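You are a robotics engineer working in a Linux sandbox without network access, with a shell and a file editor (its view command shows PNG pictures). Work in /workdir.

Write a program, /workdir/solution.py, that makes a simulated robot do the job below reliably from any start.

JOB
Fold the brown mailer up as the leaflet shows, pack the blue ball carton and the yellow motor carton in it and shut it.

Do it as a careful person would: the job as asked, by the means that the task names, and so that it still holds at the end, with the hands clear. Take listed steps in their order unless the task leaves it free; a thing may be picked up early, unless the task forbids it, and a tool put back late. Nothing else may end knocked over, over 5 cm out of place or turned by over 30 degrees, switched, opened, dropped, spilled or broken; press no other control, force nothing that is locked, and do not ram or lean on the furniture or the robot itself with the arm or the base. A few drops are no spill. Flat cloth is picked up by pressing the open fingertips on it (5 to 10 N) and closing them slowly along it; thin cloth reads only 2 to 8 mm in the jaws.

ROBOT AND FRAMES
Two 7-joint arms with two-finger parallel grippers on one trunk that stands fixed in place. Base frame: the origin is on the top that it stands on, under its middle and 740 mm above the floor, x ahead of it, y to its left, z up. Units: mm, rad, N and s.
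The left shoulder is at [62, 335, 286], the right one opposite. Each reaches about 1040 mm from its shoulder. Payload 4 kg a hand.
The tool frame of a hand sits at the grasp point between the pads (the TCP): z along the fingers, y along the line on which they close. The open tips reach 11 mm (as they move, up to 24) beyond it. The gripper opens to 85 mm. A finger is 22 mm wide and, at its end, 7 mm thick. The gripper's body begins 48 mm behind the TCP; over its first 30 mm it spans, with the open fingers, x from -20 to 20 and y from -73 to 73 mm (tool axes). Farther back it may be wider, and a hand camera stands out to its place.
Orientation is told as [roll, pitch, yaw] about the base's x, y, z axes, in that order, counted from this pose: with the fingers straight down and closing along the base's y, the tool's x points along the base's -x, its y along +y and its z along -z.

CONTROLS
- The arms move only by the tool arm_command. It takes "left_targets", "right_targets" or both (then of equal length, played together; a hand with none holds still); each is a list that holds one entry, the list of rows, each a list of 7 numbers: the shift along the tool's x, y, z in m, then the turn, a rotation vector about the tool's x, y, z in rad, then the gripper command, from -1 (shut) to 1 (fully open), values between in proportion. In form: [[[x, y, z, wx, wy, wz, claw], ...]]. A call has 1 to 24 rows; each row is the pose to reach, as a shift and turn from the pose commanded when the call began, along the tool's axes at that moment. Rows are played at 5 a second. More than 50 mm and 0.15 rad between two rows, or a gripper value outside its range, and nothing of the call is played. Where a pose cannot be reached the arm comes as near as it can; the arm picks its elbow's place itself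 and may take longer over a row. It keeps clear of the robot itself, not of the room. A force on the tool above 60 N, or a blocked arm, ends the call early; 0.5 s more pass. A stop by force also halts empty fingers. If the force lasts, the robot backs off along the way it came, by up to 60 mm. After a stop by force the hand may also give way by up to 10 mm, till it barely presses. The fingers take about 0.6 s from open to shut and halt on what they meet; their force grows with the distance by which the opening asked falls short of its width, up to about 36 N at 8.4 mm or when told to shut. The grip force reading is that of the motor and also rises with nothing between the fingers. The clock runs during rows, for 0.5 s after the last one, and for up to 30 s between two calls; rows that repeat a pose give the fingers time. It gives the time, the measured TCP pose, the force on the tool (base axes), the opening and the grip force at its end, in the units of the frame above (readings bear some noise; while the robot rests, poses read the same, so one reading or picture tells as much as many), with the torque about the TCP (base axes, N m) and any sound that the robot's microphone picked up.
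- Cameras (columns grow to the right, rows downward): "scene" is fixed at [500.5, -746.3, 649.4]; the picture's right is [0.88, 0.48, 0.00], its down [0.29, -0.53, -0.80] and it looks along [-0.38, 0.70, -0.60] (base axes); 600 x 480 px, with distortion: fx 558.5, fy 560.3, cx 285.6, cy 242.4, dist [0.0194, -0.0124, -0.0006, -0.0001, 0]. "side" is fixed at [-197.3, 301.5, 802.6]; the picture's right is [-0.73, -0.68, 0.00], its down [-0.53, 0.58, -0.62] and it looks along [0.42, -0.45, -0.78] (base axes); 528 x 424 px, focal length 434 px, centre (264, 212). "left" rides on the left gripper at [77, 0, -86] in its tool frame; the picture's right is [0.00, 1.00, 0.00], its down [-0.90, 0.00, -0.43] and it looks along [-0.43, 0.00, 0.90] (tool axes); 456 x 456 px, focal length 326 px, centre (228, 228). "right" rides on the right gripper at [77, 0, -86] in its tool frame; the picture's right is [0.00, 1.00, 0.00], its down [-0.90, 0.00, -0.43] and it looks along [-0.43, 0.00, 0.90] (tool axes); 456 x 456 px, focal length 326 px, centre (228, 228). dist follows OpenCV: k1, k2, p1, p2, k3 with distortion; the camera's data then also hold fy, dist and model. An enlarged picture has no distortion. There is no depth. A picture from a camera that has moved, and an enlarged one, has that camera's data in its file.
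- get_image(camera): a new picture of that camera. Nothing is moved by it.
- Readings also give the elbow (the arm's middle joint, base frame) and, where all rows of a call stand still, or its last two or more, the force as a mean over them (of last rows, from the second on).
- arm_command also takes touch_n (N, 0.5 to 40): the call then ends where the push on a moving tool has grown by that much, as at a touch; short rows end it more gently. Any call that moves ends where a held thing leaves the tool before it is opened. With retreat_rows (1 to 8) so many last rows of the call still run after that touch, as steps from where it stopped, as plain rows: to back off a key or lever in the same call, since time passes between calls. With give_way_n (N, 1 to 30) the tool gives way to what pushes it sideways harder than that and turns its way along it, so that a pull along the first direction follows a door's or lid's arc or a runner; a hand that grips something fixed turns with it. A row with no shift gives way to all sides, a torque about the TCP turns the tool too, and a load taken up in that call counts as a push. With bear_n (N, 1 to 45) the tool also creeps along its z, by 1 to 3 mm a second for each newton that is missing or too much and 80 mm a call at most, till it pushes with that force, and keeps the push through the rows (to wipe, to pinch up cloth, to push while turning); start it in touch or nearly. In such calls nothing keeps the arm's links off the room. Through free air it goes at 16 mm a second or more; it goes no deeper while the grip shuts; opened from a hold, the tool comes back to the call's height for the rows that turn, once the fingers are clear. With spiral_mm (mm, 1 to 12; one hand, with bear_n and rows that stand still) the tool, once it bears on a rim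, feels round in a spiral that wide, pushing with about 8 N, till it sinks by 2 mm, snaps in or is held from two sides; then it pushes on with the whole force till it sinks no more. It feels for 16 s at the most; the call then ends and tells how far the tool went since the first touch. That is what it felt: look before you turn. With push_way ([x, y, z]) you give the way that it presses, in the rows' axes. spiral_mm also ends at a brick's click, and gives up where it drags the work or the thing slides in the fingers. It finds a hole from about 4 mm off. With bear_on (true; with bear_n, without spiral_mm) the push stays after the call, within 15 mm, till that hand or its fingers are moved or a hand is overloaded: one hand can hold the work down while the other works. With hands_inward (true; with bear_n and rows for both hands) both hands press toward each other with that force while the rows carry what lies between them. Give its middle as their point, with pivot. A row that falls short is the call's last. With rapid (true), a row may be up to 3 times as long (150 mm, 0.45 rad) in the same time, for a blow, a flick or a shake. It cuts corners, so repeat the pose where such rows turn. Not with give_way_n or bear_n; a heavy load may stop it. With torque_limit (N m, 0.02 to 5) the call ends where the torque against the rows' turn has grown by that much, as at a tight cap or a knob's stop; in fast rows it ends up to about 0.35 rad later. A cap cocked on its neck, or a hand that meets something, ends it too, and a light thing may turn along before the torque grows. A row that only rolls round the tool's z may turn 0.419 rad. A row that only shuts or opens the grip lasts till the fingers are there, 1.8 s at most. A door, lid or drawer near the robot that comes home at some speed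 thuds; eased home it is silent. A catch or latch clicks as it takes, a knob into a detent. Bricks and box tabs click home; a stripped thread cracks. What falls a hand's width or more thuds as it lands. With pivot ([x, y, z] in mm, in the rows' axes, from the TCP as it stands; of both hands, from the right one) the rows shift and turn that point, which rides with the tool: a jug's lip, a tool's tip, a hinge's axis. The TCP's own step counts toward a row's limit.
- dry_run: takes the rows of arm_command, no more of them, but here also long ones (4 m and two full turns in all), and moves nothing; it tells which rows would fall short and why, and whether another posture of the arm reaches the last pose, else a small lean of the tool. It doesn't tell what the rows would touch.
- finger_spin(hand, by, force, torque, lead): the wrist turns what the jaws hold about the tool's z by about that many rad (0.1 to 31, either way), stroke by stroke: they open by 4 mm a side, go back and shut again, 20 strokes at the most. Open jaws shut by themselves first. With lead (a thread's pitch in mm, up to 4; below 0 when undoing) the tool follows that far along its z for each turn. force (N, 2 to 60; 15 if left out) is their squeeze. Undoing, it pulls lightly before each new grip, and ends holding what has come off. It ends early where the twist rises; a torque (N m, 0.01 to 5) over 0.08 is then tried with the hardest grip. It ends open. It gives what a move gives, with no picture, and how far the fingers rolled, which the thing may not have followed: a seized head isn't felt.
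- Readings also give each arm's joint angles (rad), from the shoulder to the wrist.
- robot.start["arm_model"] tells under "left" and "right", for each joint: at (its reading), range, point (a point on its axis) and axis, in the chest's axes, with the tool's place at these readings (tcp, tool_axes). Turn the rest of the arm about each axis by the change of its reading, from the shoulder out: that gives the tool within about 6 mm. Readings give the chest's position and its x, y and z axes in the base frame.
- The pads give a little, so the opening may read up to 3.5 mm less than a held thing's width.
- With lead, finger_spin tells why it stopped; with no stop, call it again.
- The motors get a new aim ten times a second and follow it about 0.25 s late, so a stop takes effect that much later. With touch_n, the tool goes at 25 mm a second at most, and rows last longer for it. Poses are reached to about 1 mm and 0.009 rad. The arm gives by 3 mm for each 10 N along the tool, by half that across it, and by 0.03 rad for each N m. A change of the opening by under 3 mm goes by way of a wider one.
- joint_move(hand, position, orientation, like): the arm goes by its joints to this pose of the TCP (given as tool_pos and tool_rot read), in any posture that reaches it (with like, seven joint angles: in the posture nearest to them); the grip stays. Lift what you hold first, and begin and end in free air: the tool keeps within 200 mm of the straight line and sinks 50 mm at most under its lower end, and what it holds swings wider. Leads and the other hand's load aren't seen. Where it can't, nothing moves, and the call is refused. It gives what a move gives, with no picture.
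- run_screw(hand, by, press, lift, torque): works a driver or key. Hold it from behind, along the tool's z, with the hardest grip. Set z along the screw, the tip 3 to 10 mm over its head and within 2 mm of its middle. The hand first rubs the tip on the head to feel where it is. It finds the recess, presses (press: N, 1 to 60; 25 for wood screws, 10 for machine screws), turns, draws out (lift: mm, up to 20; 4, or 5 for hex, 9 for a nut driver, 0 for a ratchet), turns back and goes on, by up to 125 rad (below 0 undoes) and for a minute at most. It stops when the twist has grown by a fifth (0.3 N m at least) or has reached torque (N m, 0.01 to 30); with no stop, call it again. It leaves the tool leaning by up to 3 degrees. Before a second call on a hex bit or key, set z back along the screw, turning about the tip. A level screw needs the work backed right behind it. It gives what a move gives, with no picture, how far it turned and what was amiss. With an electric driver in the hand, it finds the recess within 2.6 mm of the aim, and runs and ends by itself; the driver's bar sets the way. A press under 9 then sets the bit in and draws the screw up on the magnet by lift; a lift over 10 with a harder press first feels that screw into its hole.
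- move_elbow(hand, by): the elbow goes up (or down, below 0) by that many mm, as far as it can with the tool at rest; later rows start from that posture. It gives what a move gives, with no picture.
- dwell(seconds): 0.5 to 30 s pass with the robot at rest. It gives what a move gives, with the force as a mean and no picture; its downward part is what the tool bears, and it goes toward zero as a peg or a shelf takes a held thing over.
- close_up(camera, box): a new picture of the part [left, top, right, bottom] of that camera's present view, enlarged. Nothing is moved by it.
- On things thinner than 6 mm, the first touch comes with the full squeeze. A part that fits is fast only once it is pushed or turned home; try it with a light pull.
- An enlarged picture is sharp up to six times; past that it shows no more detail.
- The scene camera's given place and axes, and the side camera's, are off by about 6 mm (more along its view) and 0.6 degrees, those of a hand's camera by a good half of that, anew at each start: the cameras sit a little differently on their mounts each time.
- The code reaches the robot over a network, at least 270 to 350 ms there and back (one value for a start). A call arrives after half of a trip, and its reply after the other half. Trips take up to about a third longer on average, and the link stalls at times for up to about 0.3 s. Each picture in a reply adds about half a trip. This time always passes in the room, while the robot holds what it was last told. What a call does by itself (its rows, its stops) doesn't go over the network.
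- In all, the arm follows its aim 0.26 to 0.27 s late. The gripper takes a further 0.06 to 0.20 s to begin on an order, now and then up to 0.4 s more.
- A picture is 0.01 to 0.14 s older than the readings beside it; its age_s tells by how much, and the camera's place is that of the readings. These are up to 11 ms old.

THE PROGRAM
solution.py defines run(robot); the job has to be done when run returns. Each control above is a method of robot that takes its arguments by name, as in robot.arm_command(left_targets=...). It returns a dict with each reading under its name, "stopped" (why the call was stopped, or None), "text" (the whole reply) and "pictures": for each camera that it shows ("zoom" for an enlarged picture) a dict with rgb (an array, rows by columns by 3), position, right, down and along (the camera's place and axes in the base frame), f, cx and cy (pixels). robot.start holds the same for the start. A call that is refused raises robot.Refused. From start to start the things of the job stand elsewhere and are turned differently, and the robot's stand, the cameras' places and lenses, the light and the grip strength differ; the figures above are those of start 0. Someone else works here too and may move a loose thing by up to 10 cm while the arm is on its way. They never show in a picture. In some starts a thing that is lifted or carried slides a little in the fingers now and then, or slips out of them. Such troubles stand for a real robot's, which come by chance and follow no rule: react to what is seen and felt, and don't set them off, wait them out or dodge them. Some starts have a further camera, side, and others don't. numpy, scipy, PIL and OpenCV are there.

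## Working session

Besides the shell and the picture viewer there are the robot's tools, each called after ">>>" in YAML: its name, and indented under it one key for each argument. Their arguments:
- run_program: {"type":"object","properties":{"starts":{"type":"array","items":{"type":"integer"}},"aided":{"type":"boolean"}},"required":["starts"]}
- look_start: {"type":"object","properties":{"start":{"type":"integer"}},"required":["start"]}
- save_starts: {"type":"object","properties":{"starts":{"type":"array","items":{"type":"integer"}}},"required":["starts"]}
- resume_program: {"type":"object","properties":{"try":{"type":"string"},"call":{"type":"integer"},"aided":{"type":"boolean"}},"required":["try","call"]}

Start 0 reads:
time_s: 0.0
left_tool_pos: [540.5, 56.1, 296.1]
left_tool_rot: [0.0, 0.0, 0.0]
left_contact_force: [1.1, -0.3, -0.3]
left_ft_torque: [0.0, 0.01, -0.03]
left_grip_width: 85.3
left_grasp_force: 0.0
left_joint angles: [0.318, 0.644, -0.419, 1.037, 0.246, 1.506, 2.466]
left_elbow: [298.6, 259.3, 620.0]
right_tool_pos: [372.9, -268.9, 329.2]
right_tool_rot: [0.0, 0.0, 0.0]
right_contact_force: [-0.3, 0.5, 1.2]
right_ft_torque: [0.02, 0.0, 0.03]
right_grip_width: 85.1
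right_grasp_force: 0.1
right_joint angles: [2.087, -0.559, 1.279, 1.787, 0.534, 1.538, 2.264]
right_elbow: [174.6, -511.7, 644.3]
chest position: [0.1, -0.2, 285.7]
chest axes: [[1.0, 0.0, 0.0], [0.0, 1.0, 0.0], [0.0, 0.0, 1.0]]
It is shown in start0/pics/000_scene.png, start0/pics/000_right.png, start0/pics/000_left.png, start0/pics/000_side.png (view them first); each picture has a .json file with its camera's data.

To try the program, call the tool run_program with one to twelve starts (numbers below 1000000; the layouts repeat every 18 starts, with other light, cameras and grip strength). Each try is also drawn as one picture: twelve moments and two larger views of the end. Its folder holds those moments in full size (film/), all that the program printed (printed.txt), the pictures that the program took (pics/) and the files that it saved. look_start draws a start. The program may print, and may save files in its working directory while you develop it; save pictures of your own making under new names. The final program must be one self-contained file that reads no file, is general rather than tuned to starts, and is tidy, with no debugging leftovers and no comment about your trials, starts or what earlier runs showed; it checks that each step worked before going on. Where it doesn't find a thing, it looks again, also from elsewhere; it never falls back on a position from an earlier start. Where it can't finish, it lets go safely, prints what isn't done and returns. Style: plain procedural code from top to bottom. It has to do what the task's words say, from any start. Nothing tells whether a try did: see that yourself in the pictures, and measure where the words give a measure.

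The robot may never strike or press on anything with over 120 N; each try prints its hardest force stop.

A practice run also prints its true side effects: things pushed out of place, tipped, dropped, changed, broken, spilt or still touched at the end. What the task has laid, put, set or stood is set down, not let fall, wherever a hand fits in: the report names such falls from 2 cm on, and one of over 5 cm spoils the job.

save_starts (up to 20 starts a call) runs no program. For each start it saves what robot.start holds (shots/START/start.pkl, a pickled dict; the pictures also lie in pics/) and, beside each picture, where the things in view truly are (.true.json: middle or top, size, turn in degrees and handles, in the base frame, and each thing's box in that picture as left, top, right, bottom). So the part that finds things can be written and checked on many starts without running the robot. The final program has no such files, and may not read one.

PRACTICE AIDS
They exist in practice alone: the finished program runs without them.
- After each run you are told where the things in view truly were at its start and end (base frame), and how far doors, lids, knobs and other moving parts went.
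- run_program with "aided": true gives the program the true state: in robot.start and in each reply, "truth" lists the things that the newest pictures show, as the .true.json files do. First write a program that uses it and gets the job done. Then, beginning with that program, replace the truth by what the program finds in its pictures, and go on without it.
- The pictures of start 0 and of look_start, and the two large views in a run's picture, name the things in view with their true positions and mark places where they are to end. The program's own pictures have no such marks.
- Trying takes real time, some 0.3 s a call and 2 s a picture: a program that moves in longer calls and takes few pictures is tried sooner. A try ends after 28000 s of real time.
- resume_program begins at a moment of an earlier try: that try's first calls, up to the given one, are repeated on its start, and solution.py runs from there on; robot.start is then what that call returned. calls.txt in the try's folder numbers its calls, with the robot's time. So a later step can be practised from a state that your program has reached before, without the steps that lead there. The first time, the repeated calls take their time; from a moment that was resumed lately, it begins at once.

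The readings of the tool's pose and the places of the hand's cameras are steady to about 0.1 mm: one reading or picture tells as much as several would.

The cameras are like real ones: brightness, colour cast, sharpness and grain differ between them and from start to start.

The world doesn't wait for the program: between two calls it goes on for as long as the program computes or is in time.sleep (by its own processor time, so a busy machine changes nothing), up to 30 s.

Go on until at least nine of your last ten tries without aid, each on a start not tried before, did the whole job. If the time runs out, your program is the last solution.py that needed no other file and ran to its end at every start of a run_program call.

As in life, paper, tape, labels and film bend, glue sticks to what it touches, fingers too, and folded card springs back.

```bash
cd /workdir; ls -laR . | head -50; nproc; free -g; python3 -c "import cv2, scipy, numpy; print(cv2.__version__, scipy.__version__, numpy.__version__)"; pip list 2>/dev/null
```

```text
.:
total 16
drwxr-xr-x  4 agent agent 4096 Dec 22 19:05 .
drwxr-xr-x 22 root  root  4096 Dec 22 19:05 ..
drwxr-xr-x  2 agent agent 4096 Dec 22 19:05 pics
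drwxr-xr-x  3 agent agent 4096 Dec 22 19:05 start0

./pics:
total 8
drwxr-xr-x 2 agent agent 4096 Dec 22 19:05 .
drwxr-xr-x 4 agent agent 4096 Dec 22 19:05 ..

./start0:
total 12
drwxr-xr-x 3 agent agent 4096 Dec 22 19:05 .
drwxr-xr-x 4 agent agent 4096 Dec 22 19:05 ..
drwxr-xr-x 2 agent agent 4096 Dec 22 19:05 pics

./start0/pics:
total 1220
drwxr-xr-x 2 agent agent   4096 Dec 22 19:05 .
drwxr-xr-x 3 agent agent   4096 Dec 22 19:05 ..
-rw-r--r-- 1 agent agent    192 Jan  1  1970 000_left.json
-rw-r--r-- 1 agent agent 259760 Jan  1  1970 000_left.png
-rw-r--r-- 1 agent agent    194 Jan  1  1970 000_right.json
-rw-r--r-- 1 agent agent 254374 Jan  1  1970 000_right.png
-rw-r--r-- 1 agent agent    274 Jan  1  1970 000_scene.json
-rw-r--r-- 1 agent agent 382621 Jan  1  1970 000_scene.png
-rw-r--r-- 1 agent agent    194 Jan  1  1970 000_side.json
-rw-r--r-- 1 agent agent 317938 Jan  1  1970 000_side.png
2
               total        used        free      shared  buff/cache   available
Mem:               3           0           3           0           0           3
Swap:              0           0           0
4.12.0 1.16.1 2.3.5
```

View /workdir/start0/pics/000_scene.png

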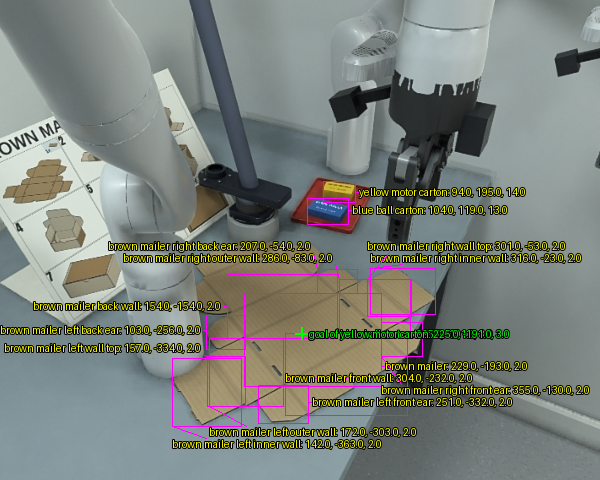

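View /workdir/start0/pics/000_side.png

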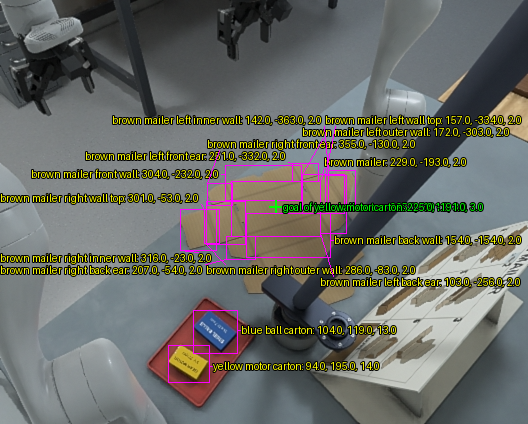

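View /workdir/start0/pics/000_left.png

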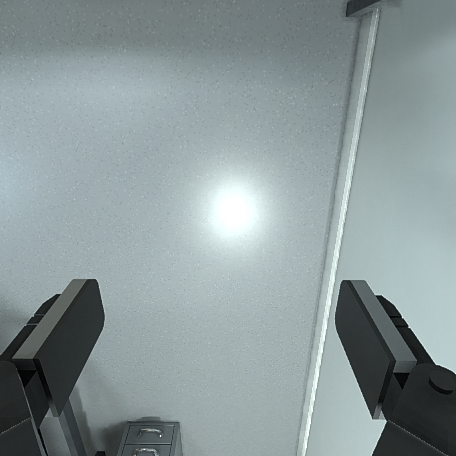

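View /workdir/start0/pics/000_right.png

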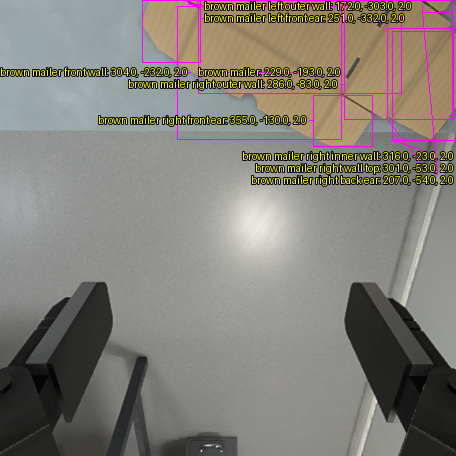

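>>> save_starts:
  starts: [0,1,2,3,4,5,6,7,8,9,10,11,12,13,14,15,16,17]

```text
shots/0: start.pkl, pics/000_scene.true.json, pics/000_right.true.json, pics/000_left.true.json, pics/000_side.true.json
shots/1: start.pkl, pics/000_scene.true.json, pics/000_right.true.json, pics/000_left.true.json, pics/000_side.true.json
shots/2: start.pkl, pics/000_scene.true.json, pics/000_right.true.json, pics/000_left.true.json, pics/000_side.true.json
shots/3: start.pkl, pics/000_scene.true.json, pics/000_right.true.json, pics/000_left.true.json, pics/000_side.true.json
shots/4: start.pkl, pics/000_scene.true.json, pics/000_right.true.json, pics/000_left.true.json, pics/000_side.true.json
shots/5: start.pkl, pics/000_scene.true.json, pics/000_right.true.json, pics/000_left.true.json, pics/000_side.true.json
shots/6: start.pkl, pics/000_scene.true.json, pics/000_right.true.json, pics/000_left.true.json, pics/000_side.true.json
shots/7: start.pkl, pics/000_scene.true.json, pics/000_right.true.json, pics/000_left.true.json, pics/000_side.true.json
shots/8: start.pkl, pics/000_scene.true.json, pics/000_right.true.json, pics/000_left.true.json, pics/000_side.true.json
shots/9: start.pkl, pics/000_scene.true.json, pics/000_right.true.json, pics/000_left.true.json, pics/000_side.true.json
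shots/10: start.pkl, pics/000_scene.true.json, pics/000_right.true.json, pics/000_left.true.json, pics/000_side.true.json
shots/11: start.pkl, pics/000_scene.true.json, pics/000_right.true.json, pics/000_left.true.json, pics/000_side.true.json
shots/12: start.pkl, pics/000_scene.true.json, pics/000_right.true.json, pics/000_left.true.json, pics/000_side.true.json
shots/13: start.pkl, pics/000_scene.true.json, pics/000_right.true.json, pics/000_left.true.json, pics/000_side.true.json
shots/14: start.pkl, pics/000_scene.true.json, pics/000_right.true.json, pics/000_left.true.json, pics/000_side.true.json
shots/15: start.pkl, pics/000_scene.true.json, pics/000_right.true.json, pics/000_left.true.json, pics/000_side.true.json
shots/16: start.pkl, pics/000_scene.true.json, pics/000_right.true.json, pics/000_left.true.json, pics/000_side.true.json
shots/17: start.pkl, pics/000_scene.true.json, pics/000_right.true.json, pics/000_left.true.json, pics/000_side.true.json
```

```bash
cd /workdir; cat start0/pics/*.json; ls -R shots | head -40
```

```text
{"position": [463.9, 56.8, 382.0], "right": [0.001, 1.0, -0.0002], "down": [0.9027, -0.0009, 0.4302], "along": [0.4302, -0.0006, -0.9027], "f": 326.5, "cx": 228.0, "cy": 228.0, "age_s": 0.083}{"position": [295.8, -271.1, 415.4], "right": [0.0009, 1.0, 0.0003], "down": [0.9026, -0.0009, 0.4305], "along": [0.4305, -0.0001, -0.9026], "f": 326.5, "cx": 228.0, "cy": 228.0, "age_s": 0.082}{"position": [500.5, -746.3, 649.4], "right": [0.8764, 0.4816, 0.0], "down": [0.2901, -0.528, -0.7982], "along": [-0.3844, 0.6995, -0.6024], "f": 558.5, "cx": 285.6, "cy": 242.4, "fy": 560.3, "dist": [0.0194, -0.0124, -0.0006, -0.0001, 0], "model": "radial", "age_s": 0.094}{"position": [-197.3, 301.5, 802.6], "right": [-0.733, -0.6803, 0.0], "down": [-0.5338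, 0.5751, -0.62], "along": [0.4217, -0.4544, -0.7846], "f": 434.4, "cx": 264.0, "cy": 212.0, "age_s": 0.088}shots:
0
1
10
11
12
13
14
15
16
17
2
3
4
5
6
7
8
9

shots/0:
pics
start.pkl

shots/0/pics:
000_left.json
000_left.png
000_left.true.json
000_right.json
000_right.png
000_right.true.json
000_scene.json
000_scene.png
000_scene.true.json
000_side.json
000_side.png
000_side.true.json

shots/1:
pics
```

```bash
cd /workdir; cat shots/0/pics/000_scene.true.json; echo; python3 -c "
import pickle
d=pickle.load(open('shots/0/start.pkl','rb'))
for k,v in d.items():
    if k=='pictures':
        for c,p in v.items(): print(c,{a:(b if a!='rgb' else b.shape) for a,b in p.items()})
    else: print(k,':',v)
"
```

```text
{"time_s": 0.0, "things": [{"name": "brown mailer", "centre": [229.0, -193.0, 2.0], "size": [186.0, 108.0, 3.0], "yaw": 63.0, "tilt": 0, "foot_top_z": [0.0, 3.0], "box": [244, 293, 381, 386]}, {"name": "blue ball carton", "centre": [104.0, 119.0, 13.0], "size": [72.0, 44.0, 17.0], "yaw": 3.0, "tilt": 0, "foot_top_z": [4.0, 21.0], "box": [307, 198, 348, 224]}, {"name": "brown mailer inside", "top": [225.0, -191.0, 3.0], "size": [142.0, 81.0], "yaw": 63.0}, {"name": "yellow motor carton", "centre": [94.0, 195.0, 14.0], "size": [62.0, 36.0, 20.0], "yaw": 12.0, "tilt": 0, "foot_top_z": [4.0, 24.0], "box": [323, 181, 355, 202]}, {"name": "brown mailer front wall", "centre": [304.0, -232.0, 2.0], "moves": "turns", "axis": [-0.46, -0.89, 0.0], "pivot": [277.0, -218.0, 2.0], "now": -0.0, "shut_open": [90.0, 0.0], "box": [285, 333, 407, 415]}, {"name": "brown mailer left front ear", "centre": [251.0, -332.0, 2.0], "handles": [[239.0, -347.0, 2.0]], "moves": "turns", "axis": [-0.89, 0.46, 0.0], "pivot": [264.0, -312.0, 2.0], "now": -0.0, "shut_open": [90.0, 0.0], "box":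 [258, 385, 308, 423]}, {"name": "brown mailer right front ear", "centre": [355.0, -130.0, 2.0], "handles": [[360.0, -112.0, 2.0]], "moves": "turns", "axis": [0.89, -0.46, 0.0], "pivot": [346.0, -152.0, 2.0], "now": -0.0, "shut_open": [90.0, 0.0], "box": [381, 322, 422, 356]}, {"name": "brown mailer right inner wall", "centre": [316.0, -23.0, 2.0], "handles": [[326.0, -3.0, 2.0]], "moves": "turns", "axis": [0.89, -0.46, 0.0], "pivot": [303.0, -50.0, 2.0], "now": -0.0, "shut_open": [90.0, 0.0], "box": [370, 268, 435, 314]}, {"name": "brown mailer left outer wall", "centre": [172.0, -303.0, 2.0], "moves": "turns", "axis": [-0.89, 0.46, 0.0], "pivot": [186.0, -276.0, 2.0], "now": 0.0, "shut_open": [90.0, 0.0], "box": [209, 338, 283, 406]}, {"name": "brown mailer right outer wall", "centre": [286.0, -83.0, 2.0], "moves": "turns", "axis": [0.89, -0.46, 0.0], "pivot": [272.0, -110.0, 2.0], "now": 0.0, "shut_open": [90.0, 0.0], "box": [339, 279, 410, 332]}, {"name": "brown mailer right wall top", "centre": [301.0, -53.0, 2.0], "moves": "turns", "axis": [0.89, -0.46, 0.0], "pivot": [299.0, -56.0, 2.0], "now": -0.0, "shut_open": [90.0, 0.0], "box": [367, 279, 411, 316]}, {"name": "brown mailer left wall top", "centre": [157.0, -334.0, 2.0], "moves": "turns", "axis": [-0.89, 0.46, 0.0], "pivot": [158.0, -330.0, 2.0], "now": -0.0, "shut_open": [90.0, 0.0], "box": [207, 356, 245, 406]}, {"name": "brown mailer back wall", "centre": [154.0, -154.0, 2.0], "moves": "turns", "axis": [0.46, 0.89, 0.0], "pivot": [181.0, -168.0, 2.0], "now": -0.0, "shut_open": [90.0, 0.0], "box": [227, 274, 337, 338]}, {"name": "brown mailer left inner wall", "centre": [142.0, -363.0, 2.0], "handles": [[131.0, -383.0, 2.0]], "moves": "turns", "axis": [-0.89, 0.46, 0.0], "pivot": [155.0, -336.0, 2.0], "now":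 -0.0, "shut_open": [90.0, 0.0], "box": [172, 358, 241, 426]}, {"name": "brown mailer left back ear", "centre": [103.0, -256.0, 2.0], "handles": [[98.0, -274.0, 2.0]], "moves": "turns", "axis": [-0.89, 0.46, 0.0], "pivot": [112.0, -234.0, 2.0], "now": 0.0, "shut_open": [90.0, 0.0], "box": [206, 315, 245, 349]}, {"name": "brown mailer right back ear", "centre": [207.0, -54.0, 2.0], "handles": [[219.0, -40.0, 2.0]], "moves": "turns", "axis": [0.89, -0.46, 0.0], "pivot": [194.0, -74.0, 2.0], "now": 0.0, "shut_open": [90.0, 0.0], "box": [317, 269, 357, 293]}]}
stopped : None
text : time_s: 0.0
left_tool_pos: [540.5, 56.1, 296.1]
left_tool_rot: [0.0, 0.0, 0.0]
left_contact_force: [1.1, -0.3, -0.3]
left_ft_torque: [0.0, 0.01, -0.03]
left_grip_width: 85.3
left_grasp_force: 0.0
left_joint angles: [0.318, 0.644, -0.419, 1.037, 0.246, 1.506, 2.466]
left_elbow: [298.6, 259.3, 620.0]
right_tool_pos: [372.9, -268.9, 329.2]
right_tool_rot: [0.0, 0.0, 0.0]
right_contact_force: [-0.3, 0.5, 1.2]
right_ft_torque: [0.02, 0.0, 0.03]
right_grip_width: 85.1
right_grasp_force: 0.1
right_joint angles: [2.087, -0.559, 1.279, 1.787, 0.534, 1.538, 2.264]
right_elbow: [174.6, -511.7, 644.3]
chest position: [0.1, -0.2, 285.7]
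chest axes: [[1.0, 0.0, 0.0], [0.0, 1.0, 0.0], [0.0, 0.0, 1.0]]
time_s : 0.0
left_tool_pos : [540.5, 56.1, 296.1]
left_tool_rot : [0.0, 0.0, 0.0]
left_contact_force : [1.1, -0.3, -0.3]
left_ft_torque : [0.0, 0.01, -0.03]
left_grip_width : 85.3
left_grasp_force : 0.0
left_joint angles : [0.318, 0.644, -0.419, 1.037, 0.246, 1.506, 2.466]
left_elbow : [298.6, 259.3, 620.0]
right_tool_pos : [372.9, -268.9, 329.2]
right_tool_rot : [0.0, 0.0, 0.0]
right_contact_force : [-0.3, 0.5, 1.2]
right_ft_torque : [0.02, 0.0, 0.03]
right_grip_width : 85.1
right_grasp_force : 0.1
right_joint angles : [2.087, -0.559, 1.279, 1.787, 0.534, 1.538, 2.264]
right_elbow : [174.6, -511.7, 644.3]
chest position : [0.1, -0.2, 285.7]
chest axes : [[1.0, 0.0, 0.0], [0.0, 1.0, 0.0], [0.0, 0.0, 1.0]]
scene {'position': array([ 500.5, -746.3,  649.4]), 'right': array([0.8764, 0.4816, 0.    ]), 'down': array([ 0.2901, -0.528 , -0.7982]), 'along': array([-0.3844,  0.6995, -0.6024]), 'f': 558.5, 'cx': 285.6, 'cy': 242.4, 'fy': 560.3, 'dist': array([ 0.0194, -0.0124, -0.0006, -0.0001,  0.    ]), 'model': 'radial', 'age_s': 0.094, 'rgb': (480, 600, 3)}
right {'position': array([ 295.8, -271.1,  415.4]), 'right': array([9.e-04, 1.e+00, 3.e-04]), 'down': array([ 9.026e-01, -9.000e-04,  4.305e-01]), 'along': array([ 4.305e-01, -1.000e-04, -9.026e-01]), 'f': 326.5, 'cx': 228.0, 'cy': 228.0, 'age_s': 0.082, 'rgb': (456, 456, 3)}
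left {'position': array([463.9,  56.8, 382. ]), 'right': array([ 1.e-03,  1.e+00, -2.e-04]), 'down': array([ 9.027e-01, -9.000e-04,  4.302e-01]), 'along': array([ 4.302e-01, -6.000e-04, -9.027e-01]), 'f': 326.5, 'cx': 228.0, 'cy': 228.0, 'age_s': 0.083, 'rgb': (456, 456, 3)}
side {'position': array([-197.3,  301.5,  802.6]), 'right': array([-0.733 , -0.6803,  0.    ]), 'down': array([-0.5338,  0.5751, -0.62  ]), 'along': array([ 0.4217, -0.4544, -0.7846]), 'f': 434.4, 'cx': 264.0, 'cy': 212.0, 'age_s': 0.088, 'rgb': (424, 528, 3)}
arm_model : {'left': {'at': [0.31782, 0.64333, -0.41853, 1.03603, 0.24679, 1.50674, 2.46598], 'range': [[-3.05433, 3.05433], [-2.19911, 2.19911], [-3.05433, 3.05433], [0.03491, 2.53073], [-3.05433, 3.05433], [-2.04204, 2.04204], [-3.05433, 3.05433]], 'point': [[60.0, 330.0, -128.3], [61.7, 335.1, 0.0], [183.6, 301.7, 168.4], [299.7, 257.4, 338.2], [458.2, 122.4, 326.5], [540.5, 56.2, 319.7], [540.5, 56.0, 152.3]], 'axis': [[0.0, 0.0, -1.0], [0.3124, 0.9499, 0.0], [0.5699, -0.1874, 0.8001], [0.5944, 0.7663, -0.2438], [0.7787, -0.6242, -0.0638], [0.6255, 0.7802, 0.0], [0.0002, -0.0001, -1.0]], 'slides': [False, False, False, False, False, False, False], 'tcp': [540.5, 56.0, 10.2], 'tool_axes': [[-1.0, 0.0, -0.0002], [0.0, 1.0, -0.0001], [0.0002, -0.0001, -1.0]]}, 'right': {'at': [2.08776, -0.5592, 1.27845, 1.78757, 0.53337, 1.53711, 2.26404], 'range': [[-3.05433, 3.05433], [-2.19911, 2.19911], [-3.05433, 3.05433], [0.03491, 2.53073], [-3.05433, 3.05433], [-2.04204, 2.04204], [-3.05433, 3.05433]], 'point': [[60.0, -330.0, -128.3], [64.7, -327.3, 0.0], [125.4, -421.2, 178.4], [176.4, -514.6, 360.0], [305.3, -350.8, 356.3], [372.9, -269.3, 352.8], [372.8, -269.1, 185.3]], 'axis': [[0.0, 0.0, 1.0], [-0.8693, -0.4942, 0.0], [-0.2622, 0.4611, -0.8477],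 [-0.6517, 0.5633, 0.508], [-0.6387, -0.7688, 0.0331], [-0.7692, 0.639, -0.0002], [-0.0005, -0.0003, 1.0]], 'slides': [False, False, False, False, False, False, False], 'tcp': [372.9, -269.0, 43.3], 'tool_axes': [[-1.0, 0.0, -0.0005], [0.0, 1.0, 0.0003], [0.0005, 0.0003, -1.0]]}}
```

```bash
cd /workdir; python3 -c "
import pickle, numpy as np, cv2
ims=[]
for s in range(18):
    d=pickle.load(open(f'shots/{s}/start.pkl','rb'))
    im=d['pictures']['scene']['rgb'].copy()
    print(s,im.shape,list(d['pictures']), d['pictures']['scene']['position'], d['left_tool_pos'], d['right_tool_pos'], d['chest position'] if 'chest position' in d else None)
    im=cv2.resize(im,(600,480))
    cv2.putText(im,str(s),(10,30),0,1,(255,0,0),2)
    ims.append(im)
for k in range(3):
    m=np.vstack([np.hstack(ims[k*6:k*6+3]),np.hstack(ims[k*6+3:k*6+6])])
    cv2.imwrite(f'/tmp/m{k}.png',m[:,:,::-1])
"
```

```text
0 (480, 600, 3) ['scene', 'right', 'left', 'side'] [ 500.5 -746.3  649.4] [540.5, 56.1, 296.1] [372.9, -268.9, 329.2] [0.1, -0.2, 285.7]
1 (480, 600, 3) ['scene', 'right', 'left', 'side'] [ 1254.2 -1398.9  1412.3] [466.7, 434.0, 303.0] [372.7, -51.2, 312.0] [0.1, -0.1, 285.8]
2 (480, 600, 3) ['scene', 'right', 'left', 'side'] [ 355.  -274.2  752.5] [62.3, 676.6, 267.6] [374.8, 32.7, 291.1] [0.1, 0.1, 285.9]
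3 (480, 600, 3) ['scene', 'right', 'left', 'side'] [ 1458.8 -1194.7  1514.7] [530.3, 275.8, 270.0] [499.0, -215.6, 259.5] [-0.1, 0.1, 285.9]
4 (480, 600, 3) ['scene', 'right', 'left', 'side'] [-517.6  -70.4 1155.9] [467.8, 276.6, 288.2] [372.9, -49.8, 340.9] [0.1, 0.0, 285.7]
5 (480, 600, 3) ['scene', 'right', 'left', 'side'] [ 396.2 -380.1  605.5] [62.0, 676.3, 252.0] [374.6, 35.7, 272.7] [0.2, 0.0, 285.7]
6 (480, 600, 3) ['scene', 'right', 'left', 'side'] [ 499.9 -186.  1062.8] [450.8, 90.5, 275.3] [507.8, -297.0, 262.1] [-0.0, -0.1, 285.8]
7 (480, 600, 3) ['scene', 'right', 'left', 'side'] [ 259.7 -417.8  609.4] [62.0, 676.5, 304.9] [375.4, 25.5, 262.4] [-0.0, -0.0, 285.9]
8 (480, 600, 3) ['scene', 'right', 'left', 'side'] [ 297.4 -832.5  627.9] [459.6, 19.8, 246.5] [415.5, -350.5, 268.7] [-0.2, -0.0, 285.8]
9 (480, 600, 3) ['scene', 'right', 'left', 'side'] [-360.2  638.9  823.6] [62.2, 676.3, 298.8] [450.4, 91.1, 262.3] [0.1, -0.1, 285.6]
10 (480, 600, 3) ['scene', 'right', 'left', 'side'] [  40.4 -210.3  928.2] [62.5, 677.0, 338.3] [374.6, 35.6, 257.7] [-0.2, -0.2, 285.8]
11 (480, 600, 3) ['scene', 'right', 'left', 'side'] [-782.2  763.7 1015.2] [540.3, -57.7, 292.8] [62.2, -676.2, 277.7] [0.1, -0.0, 285.8]
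12 (480, 600, 3) ['scene', 'right', 'left', 'side'] [-246.   257.6  881. ] [543.2, 15.0, 302.9] [371.9, -270.6, 323.1] [0.1, -0.1, 285.9]
13 (480, 600, 3) ['scene', 'right', 'left', 'side'] [-360.  -335.6  792.9] [447.7, 104.9, 284.6] [411.9, -204.1, 337.6] [-0.0, -0.3, 285.5]
14 (480, 600, 3) ['scene', 'right', 'left', 'side'] [ 168.2 -804.   704.3] [541.8, 41.4, 329.5] [505.8, -386.9, 298.0] [-0.1, -0.0, 285.9]
15 (480, 600, 3) ['scene', 'right', 'left', 'side'] [-176.1  282.4  793. ] [452.2, -83.2, 277.0] [471.3, -487.8, 249.5] [0.0, -0.1, 285.8]
16 (480, 600, 3) ['scene', 'right', 'left', 'side'] [-188.8  342.5  863.9] [464.0, 282.9, 265.1] [424.7, -176.4, 301.4] [0.0, 0.1, 285.8]
17 (480, 600, 3) ['scene', 'right', 'left', 'side'] [ 482.9 -631.4  811.7] [473.3, 267.3, 242.1] [434.9, -149.5, 322.8] [0.2, 0.0, 285.7]
```

View /tmp/m0.png

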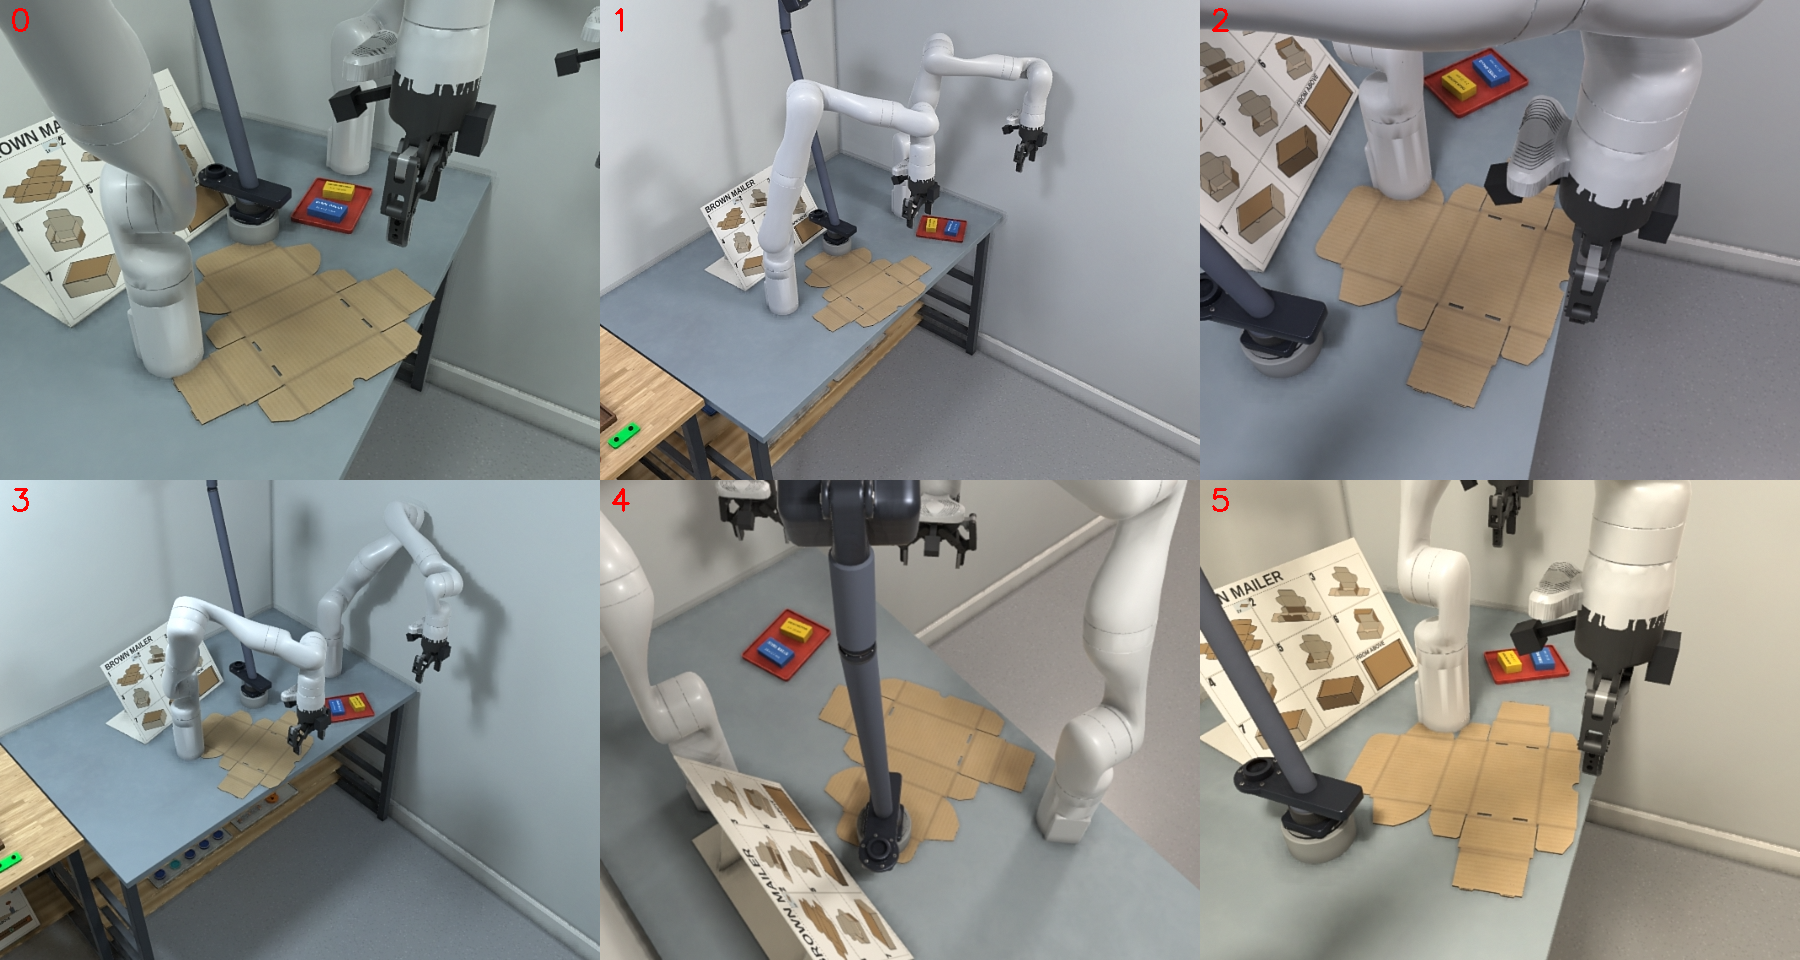

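View /tmp/m1.png

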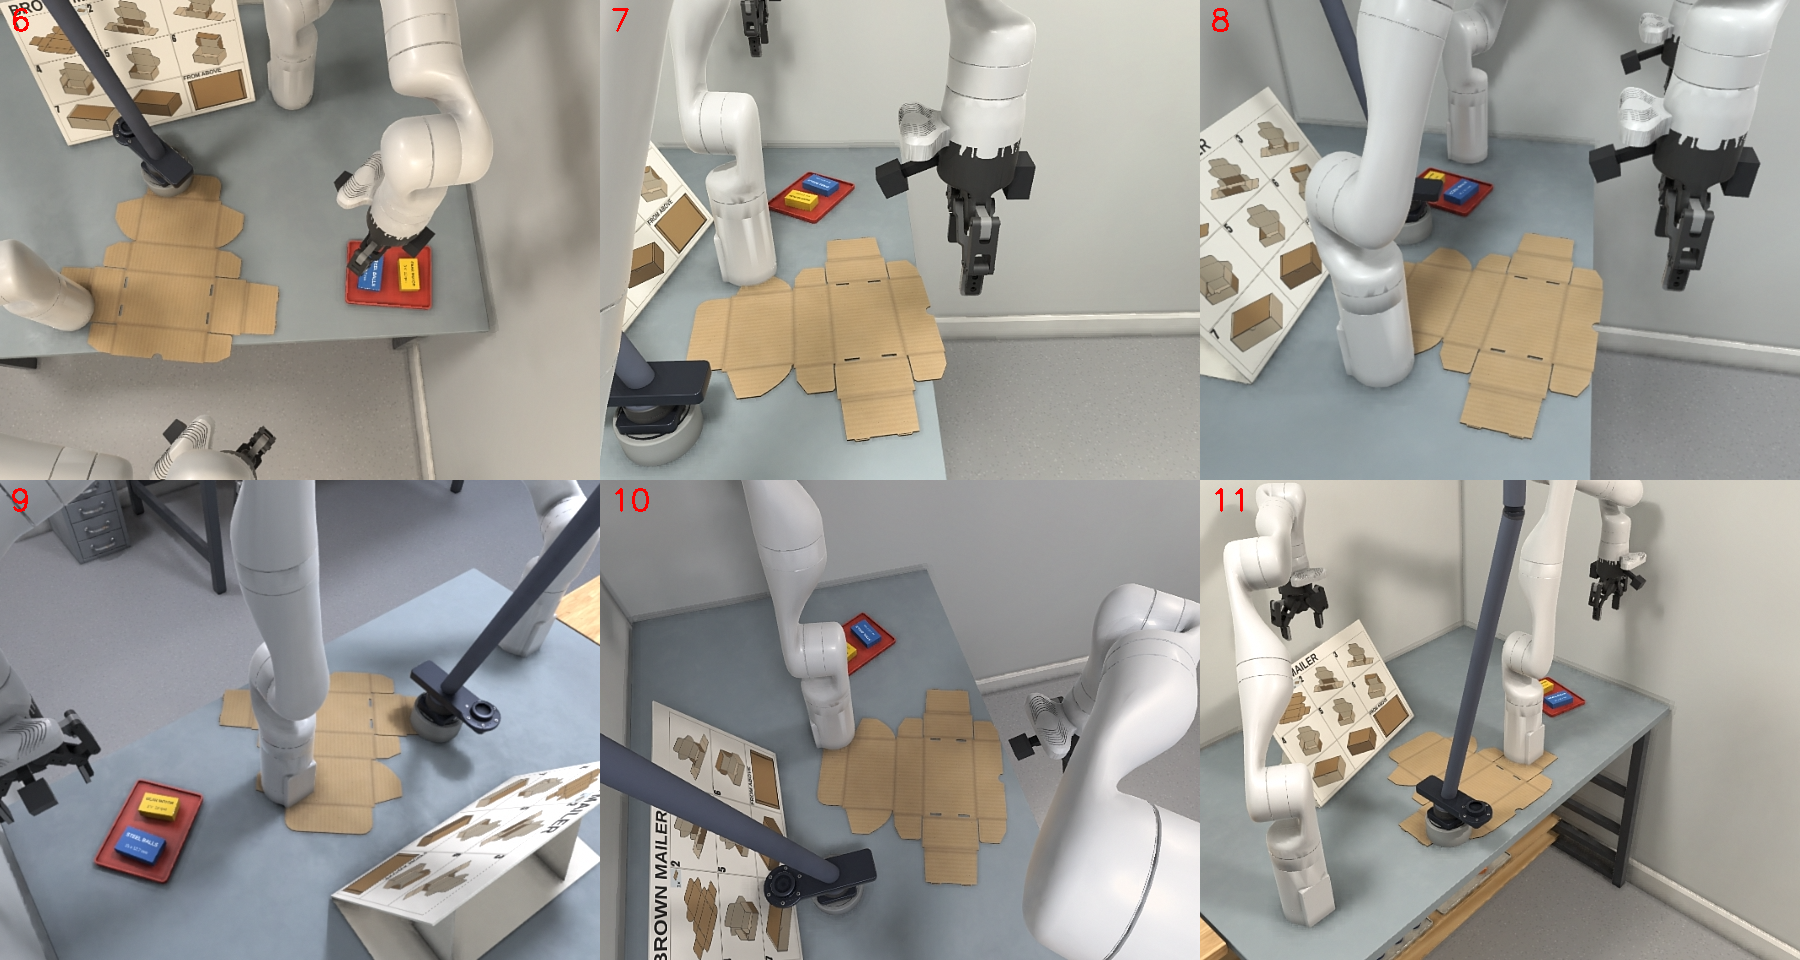

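View /tmp/m2.png

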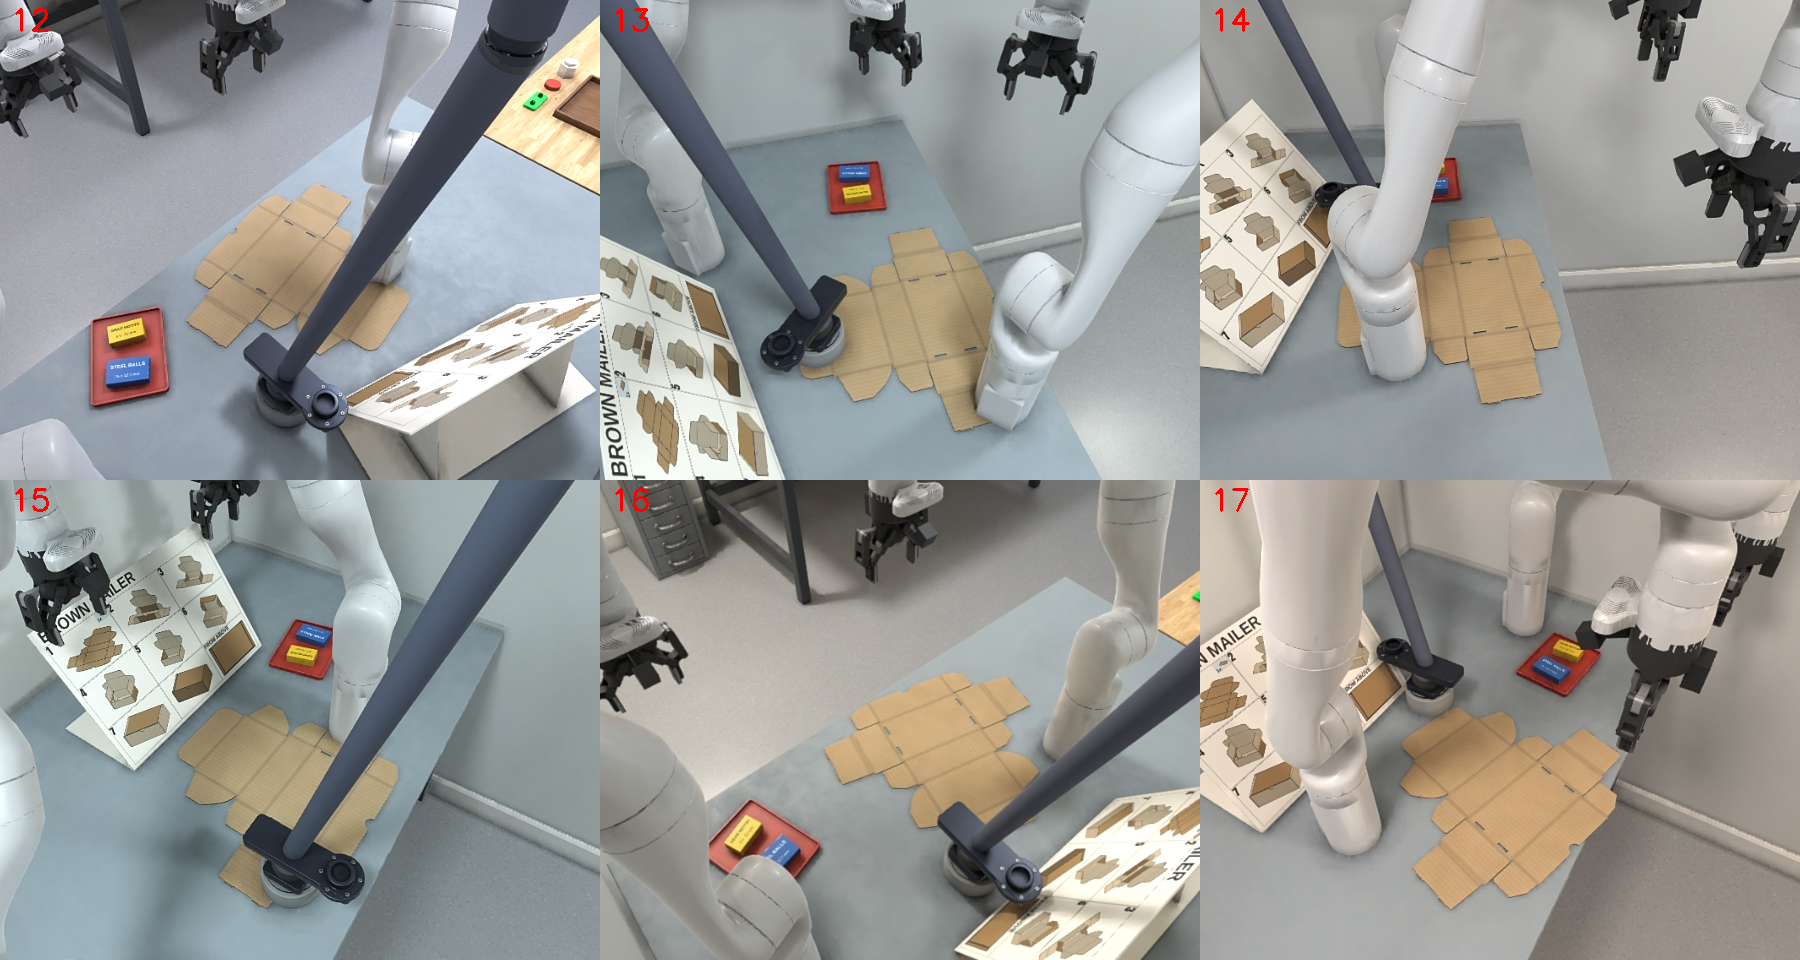

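```bash
cd /workdir; cat > /tmp/tab.py <<'E'
import json,glob,numpy as np
for s in range(18):
    T={}
    for f in glob.glob(f'shots/{s}/pics/*.true.json'):
        for t in json.load(open(f))['things']: T[t['name']]=t
    m=T['brown mailer']
    print(s,'M',m['centre'],m['size'],m['yaw'],'in',T['brown mailer inside']['size'],'| B',*[ (T[n]['centre'],T[n]['size'],T[n]['yaw']) for n in ('blue ball carton','yellow motor carton') if n in T], [n for n in T if not n.startswith('brown') and 'carton' not in n], len(T))
names=set()
for s in range(18):
    T={}
    for f in glob.glob(f'shots/{s}/pics/*.true.json'):
        for t in json.load(open(f))['things']: T[t['name']]=t
    names|=set(T)
print(names)
for s in (0,6,9,11):
    T={}
    for f in glob.glob(f'shots/{s}/pics/*.true.json'):
        for t in json.load(open(f))['things']: T[t['name']]=t
    m=T['brown mailer'];c=np.array(m['centre']);a=np.radians(m['yaw'])
    R=np.array([[np.cos(a),np.sin(a),0],[-np.sin(a),np.cos(a),0],[0,0,1]])
    print(s)
    for n,t in sorted(T.items()):
        if 'pivot' in t: print('  ',n,np.round(R@(np.array(t['centre'])-c)),np.round(R@(np.array(t['pivot'])-c)),np.round(R@t['axis'],2),[np.round(R@(np.array(h)-c)) for h in t.get('handles',[])],t['shut_open'])
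    print(R@(np.array(T['brown mailer inside']['top'])-c))
E
python3 /tmp/tab.py
```

```text
0 M [229.0, -193.0, 2.0] [186.0, 108.0, 3.0] 63.0 in [142.0, 81.0] | B ([104.0, 119.0, 13.0], [72.0, 44.0, 17.0], 3.0) ([94.0, 195.0, 14.0], [62.0, 36.0, 20.0], 12.0) [] 16
1 M [246.0, -104.0, 2.0] [186.0, 108.0, 3.0] 81.0 in [142.0, 81.0] | B ([267.0, 330.0, 13.0], [72.0, 44.0, 17.0], 109.0) ([197.0, 299.0, 14.0], [62.0, 36.0, 20.0], 119.0) ['order tray'] 16
2 M [249.0, 201.0, 2.0] [186.0, 108.0, 3.0] 85.0 in [142.0, 81.0] | B ([136.0, 632.0, 13.0], [72.0, 44.0, 17.0], 135.0) ([87.0, 574.0, 14.0], [62.0, 36.0, 20.0], 145.0) ['order tray'] 16
3 M [236.0, -146.0, 2.0] [186.0, 108.0, 3.0] 106.0 in [142.0, 81.0] | B ([243.0, 179.0, 13.0], [72.0, 44.0, 17.0], -34.0) ([279.0, 245.0, 14.0], [62.0, 36.0, 20.0], -24.0) ['order tray'] 14
4 M [223.0, -62.0, 2.0] [186.0, 108.0, 3.0] 72.0 in [142.0, 81.0] | B ([403.0, 282.0, 13.0], [72.0, 44.0, 17.0], -122.0) ([471.0, 247.0, 14.0], [62.0, 36.0, 20.0], -112.0) ['order tray'] 16
5 M [230.0, 211.0, 2.0] [186.0, 108.0, 3.0] 99.0 in [142.0, 81.0] | B ([182.0, 597.0, 13.0], [72.0, 44.0, 17.0], 117.0) ([118.0, 557.0, 14.0], [62.0, 36.0, 20.0], 126.0) ['order tray'] 16
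6 M [189.0, -193.0, 2.0] [186.0, 108.0, 3.0] 37.0 in [142.0, 81.0] | B ([457.0, 121.0, 13.0], [72.0, 44.0, 17.0], -57.0) ([517.0, 168.0, 14.0], [62.0, 36.0, 20.0], -48.0) ['order tray'] 13
7 M [265.0, 201.0, 2.0] [186.0, 108.0, 3.0] 96.0 in [142.0, 81.0] | B ([170.0, 616.0, 13.0], [72.0, 44.0, 17.0], 146.0) ([133.0, 550.0, 14.0], [62.0, 36.0, 20.0], 155.0) ['order tray'] 16
8 M [260.0, -197.0, 2.0] [186.0, 108.0, 3.0] 85.0 in [142.0, 81.0] | B ([82.0, 139.0, 13.0], [72.0, 44.0, 17.0], 67.0) ([9.0, 162.0, 14.0], [62.0, 36.0, 20.0], 77.0) [] 16
9 M [149.0, 158.0, 2.0] [186.0, 108.0, 3.0] 51.0 in [142.0, 81.0] | B ([97.0, 605.0, 13.0], [72.0, 44.0, 17.0], -146.0) ([144.0, 546.0, 14.0], [62.0, 36.0, 20.0], -137.0) ['order tray'] 13
10 M [275.0, 163.0, 2.0] [186.0, 108.0, 3.0] 73.0 in [142.0, 81.0] | B ([192.0, 583.0, 13.0], [72.0, 44.0, 17.0], 113.0) ([125.0, 547.0, 14.0], [62.0, 36.0, 20.0], 123.0) ['order tray'] 16
11 M [38.0, -157.0, 2.0] [186.0, 108.0, 3.0] -93.0 in [142.0, 81.0] | B ([133.0, -586.0, 13.0], [72.0, 44.0, 17.0], -108.0) ([207.0, -604.0, 14.0], [62.0, 36.0, 20.0], -98.0) ['mailer leaflet', 'order tray'] 9
12 M [223.0, -202.0, 2.0] [186.0, 108.0, 3.0] 99.0 in [142.0, 81.0] | B ([226.0, 159.0, 13.0], [72.0, 44.0, 17.0], -128.0) ([290.0, 117.0, 14.0], [62.0, 36.0, 20.0], -119.0) ['order tray'] 16
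13 M [167.0, -169.0, 2.0] [186.0, 108.0, 3.0] 42.0 in [142.0, 81.0] | B ([429.0, 180.0, 13.0], [72.0, 44.0, 17.0], 121.0) ([367.0, 135.0, 14.0], [62.0, 36.0, 20.0], 130.0) ['order tray'] 13
14 M [218.0, -203.0, 2.0] [186.0, 108.0, 3.0] 96.0 in [142.0, 81.0] | B ([115.0, 135.0, 13.0], [72.0, 44.0, 17.0], -2.0) ([112.0, 211.0, 14.0], [62.0, 36.0, 20.0], 7.0) [] 10
15 M [48.0, -158.0, 2.0] [186.0, 108.0, 3.0] -92.0 in [142.0, 81.0] | B ([262.0, -527.0, 13.0], [72.0, 44.0, 17.0], 5.0) ([249.0, -452.0, 14.0], [62.0, 36.0, 20.0], 14.0) ['mailer leaflet', 'order tray'] 12
16 M [273.0, -153.0, 2.0] [186.0, 108.0, 3.0] 77.0 in [142.0, 81.0] | B ([226.0, 251.0, 13.0], [72.0, 44.0, 17.0], -78.0) ([299.0, 273.0, 14.0], [62.0, 36.0, 20.0], -68.0) ['order tray'] 16
17 M [297.0, -142.0, 2.0] [186.0, 108.0, 3.0] 73.0 in [142.0, 81.0] | B ([191.0, 200.0, 13.0], [72.0, 44.0, 17.0], -11.0) ([199.0, 275.0, 14.0], [62.0, 36.0, 20.0], -2.0) ['order tray'] 16
{'brown mailer right front ear', 'brown mailer right wall top', 'brown mailer right outer wall', 'brown mailer back wall', 'brown mailer lid', 'brown mailer left lid wing', 'brown mailer tuck flap', 'brown mailer', 'brown mailer left wall top', 'brown mailer left inner wall', 'brown mailer front wall', 'brown mailer left front ear', 'brown mailer right inner wall', 'brown mailer right back ear', 'brown mailer right lid wing', 'brown mailer left back ear', 'brown mailer left outer wall', 'yellow motor carton', 'mailer leaflet', 'brown mailer inside', 'order tray', 'blue ball carton'}
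0
   brown mailer back wall [ 1. 85.  0.] [ 0. 54.  0.] [ 1.   -0.01  0.  ] [] [90.0, 0.0]
   brown mailer front wall [ -1. -85.   0.] [ -0. -54.   0.] [-1.    0.01  0.  ] [] [90.0, 0.0]
   brown mailer left back ear [-113.   84.    0.] [-90.  86.   0.] [0.01 1.   0.  ] [array([-132.,   80.,    0.])] [90.0, 0.0]
   brown mailer left front ear [-114.  -83.    0.] [-90. -85.   0.] [0.01 1.   0.  ] [array([-133.,  -79.,    0.])] [90.0, 0.0]
   brown mailer left inner wall [-191.    0.    0.] [-161.    1.    0.] [0.01 1.   0.  ] [array([-214.,    1.,    0.])] [90.0, 0.0]
   brown mailer left outer wall [-124.    1.    0.] [-93.   1.   0.] [0.01 1.   0.  ] [] [90.0, 0.0]
   brown mailer left wall top [-158.    0.    0.] [-154.    1.    0.] [0.01 1.   0.  ] [] [90.0, 0.0]
   brown mailer right back ear [114.  83.   0.] [90. 85.  0.] [-0.01 -1.    0.  ] [array([132.,  78.,   0.])] [90.0, 0.0]
   brown mailer right front ear [113. -84.   0.] [ 90. -86.   0.] [-0.01 -1.    0.  ] [array([132., -80.,   0.])] [90.0, 0.0]
   brown mailer right inner wall [191.  -0.   0.] [161.  -1.   0.] [-0.01 -1.    0.  ] [array([213.,  -0.,   0.])] [90.0, 0.0]
   brown mailer right outer wall [124.  -1.   0.] [93. -1.  0.] [-0.01 -1.    0.  ] [] [90.0, 0.0]
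   brown mailer right wall top [157.  -1.   0.] [154.  -0.   0.] [-0.01 -1.    0.  ] [] [90.0, 0.0]
[-0.03394895  4.4720071   1.        ]
6
   brown mailer front wall [ -0. -85.   0.] [  0. -54.   0.] [-1.  0.  0.] [] [90.0, 0.0]
   brown mailer left front ear [-114.  -83.    0.] [-90. -85.   0.] [0. 1. 0.] [array([-132.,  -79.,    0.])] [90.0, 0.0]
   brown mailer right back ear [115.  83.   0.] [91. 84.  0.] [-0. -1.  0.] [array([133.,  78.,   0.])] [90.0, 0.0]
   brown mailer right front ear [113. -84.   0.] [ 90. -87.   0.] [-0. -1.  0.] [array([132., -81.,   0.])] [90.0, 0.0]
   brown mailer right inner wall [192.  -2.   0.] [162.  -2.   0.] [-0. -1.  0.] [array([214.,  -2.,   0.])] [90.0, 0.0]
   brown mailer right lid wing [106. 167.   0.] [ 83. 165.   0.] [-0. -1.  0.] [array([127., 177.,   0.])] [90.0, 0.0]
   brown mailer right outer wall [124.  -1.   0.] [94. -0.  0.] [-0. -1.  0.] [] [90.0, 0.0]
   brown mailer right wall top [158.  -1.   0.] [154.  -1.   0.] [-0. -1.  0.] [] [90.0, 0.0]
[0.20817405 3.59953658 1.        ]
9
   brown mailer front wall [ -0. -84.   0.] [  0. -54.   0.] [-1. -0.  0.] [] [90.0, 0.0]
   brown mailer left front ear [-114.  -83.    0.] [-91. -85.   0.] [-0.  1.  0.] [array([-133.,  -79.,    0.])] [90.0, 0.0]
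   brown mailer right back ear [113.  84.   0.] [89. 85.  0.] [ 0. -1.  0.] [array([131.,  79.,   0.])] [90.0, 0.0]
   brown mailer right front ear [114. -83.   0.] [ 89. -85.   0.] [ 0. -1.  0.] [array([132., -79.,   0.])] [90.0, 0.0]
   brown mailer right inner wall [191.   1.   0.] [161.   0.   0.] [ 0. -1.  0.] [array([213.,   1.,   0.])] [90.0, 0.0]
   brown mailer right lid wing [103. 168.   0.] [ 81. 166.   0.] [ 0. -1.  0.] [array([125., 179.,   0.])] [90.0, 0.0]
   brown mailer right outer wall [123.   1.   0.] [93.  1.  0.] [ 0. -1.  0.] [] [90.0, 0.0]
   brown mailer right wall top [158.   0.   0.] [154.   1.   0.] [ 0. -1.  0.] [] [90.0, 0.0]
[-0.96298964  4.36722463  1.        ]
11
   brown mailer left lid wing [-104.  168.    0.] [-82. 166.   0.] [-0.  1.  0.] [array([-126.,  179.,    0.])] [90.0, 0.0]
   brown mailer right inner wall [191.   0.   0.] [161.   0.   0.] [ 0. -1.  0.] [array([213.,   0.,   0.])] [90.0, 0.0]
   brown mailer tuck flap [  0. 247.   0.] [  0. 220.   0.] [1. 0. 0.] [array([  0., 266.,   0.])] [90.0, 0.0]
[-0.20934382  3.99451814  1.        ]
```

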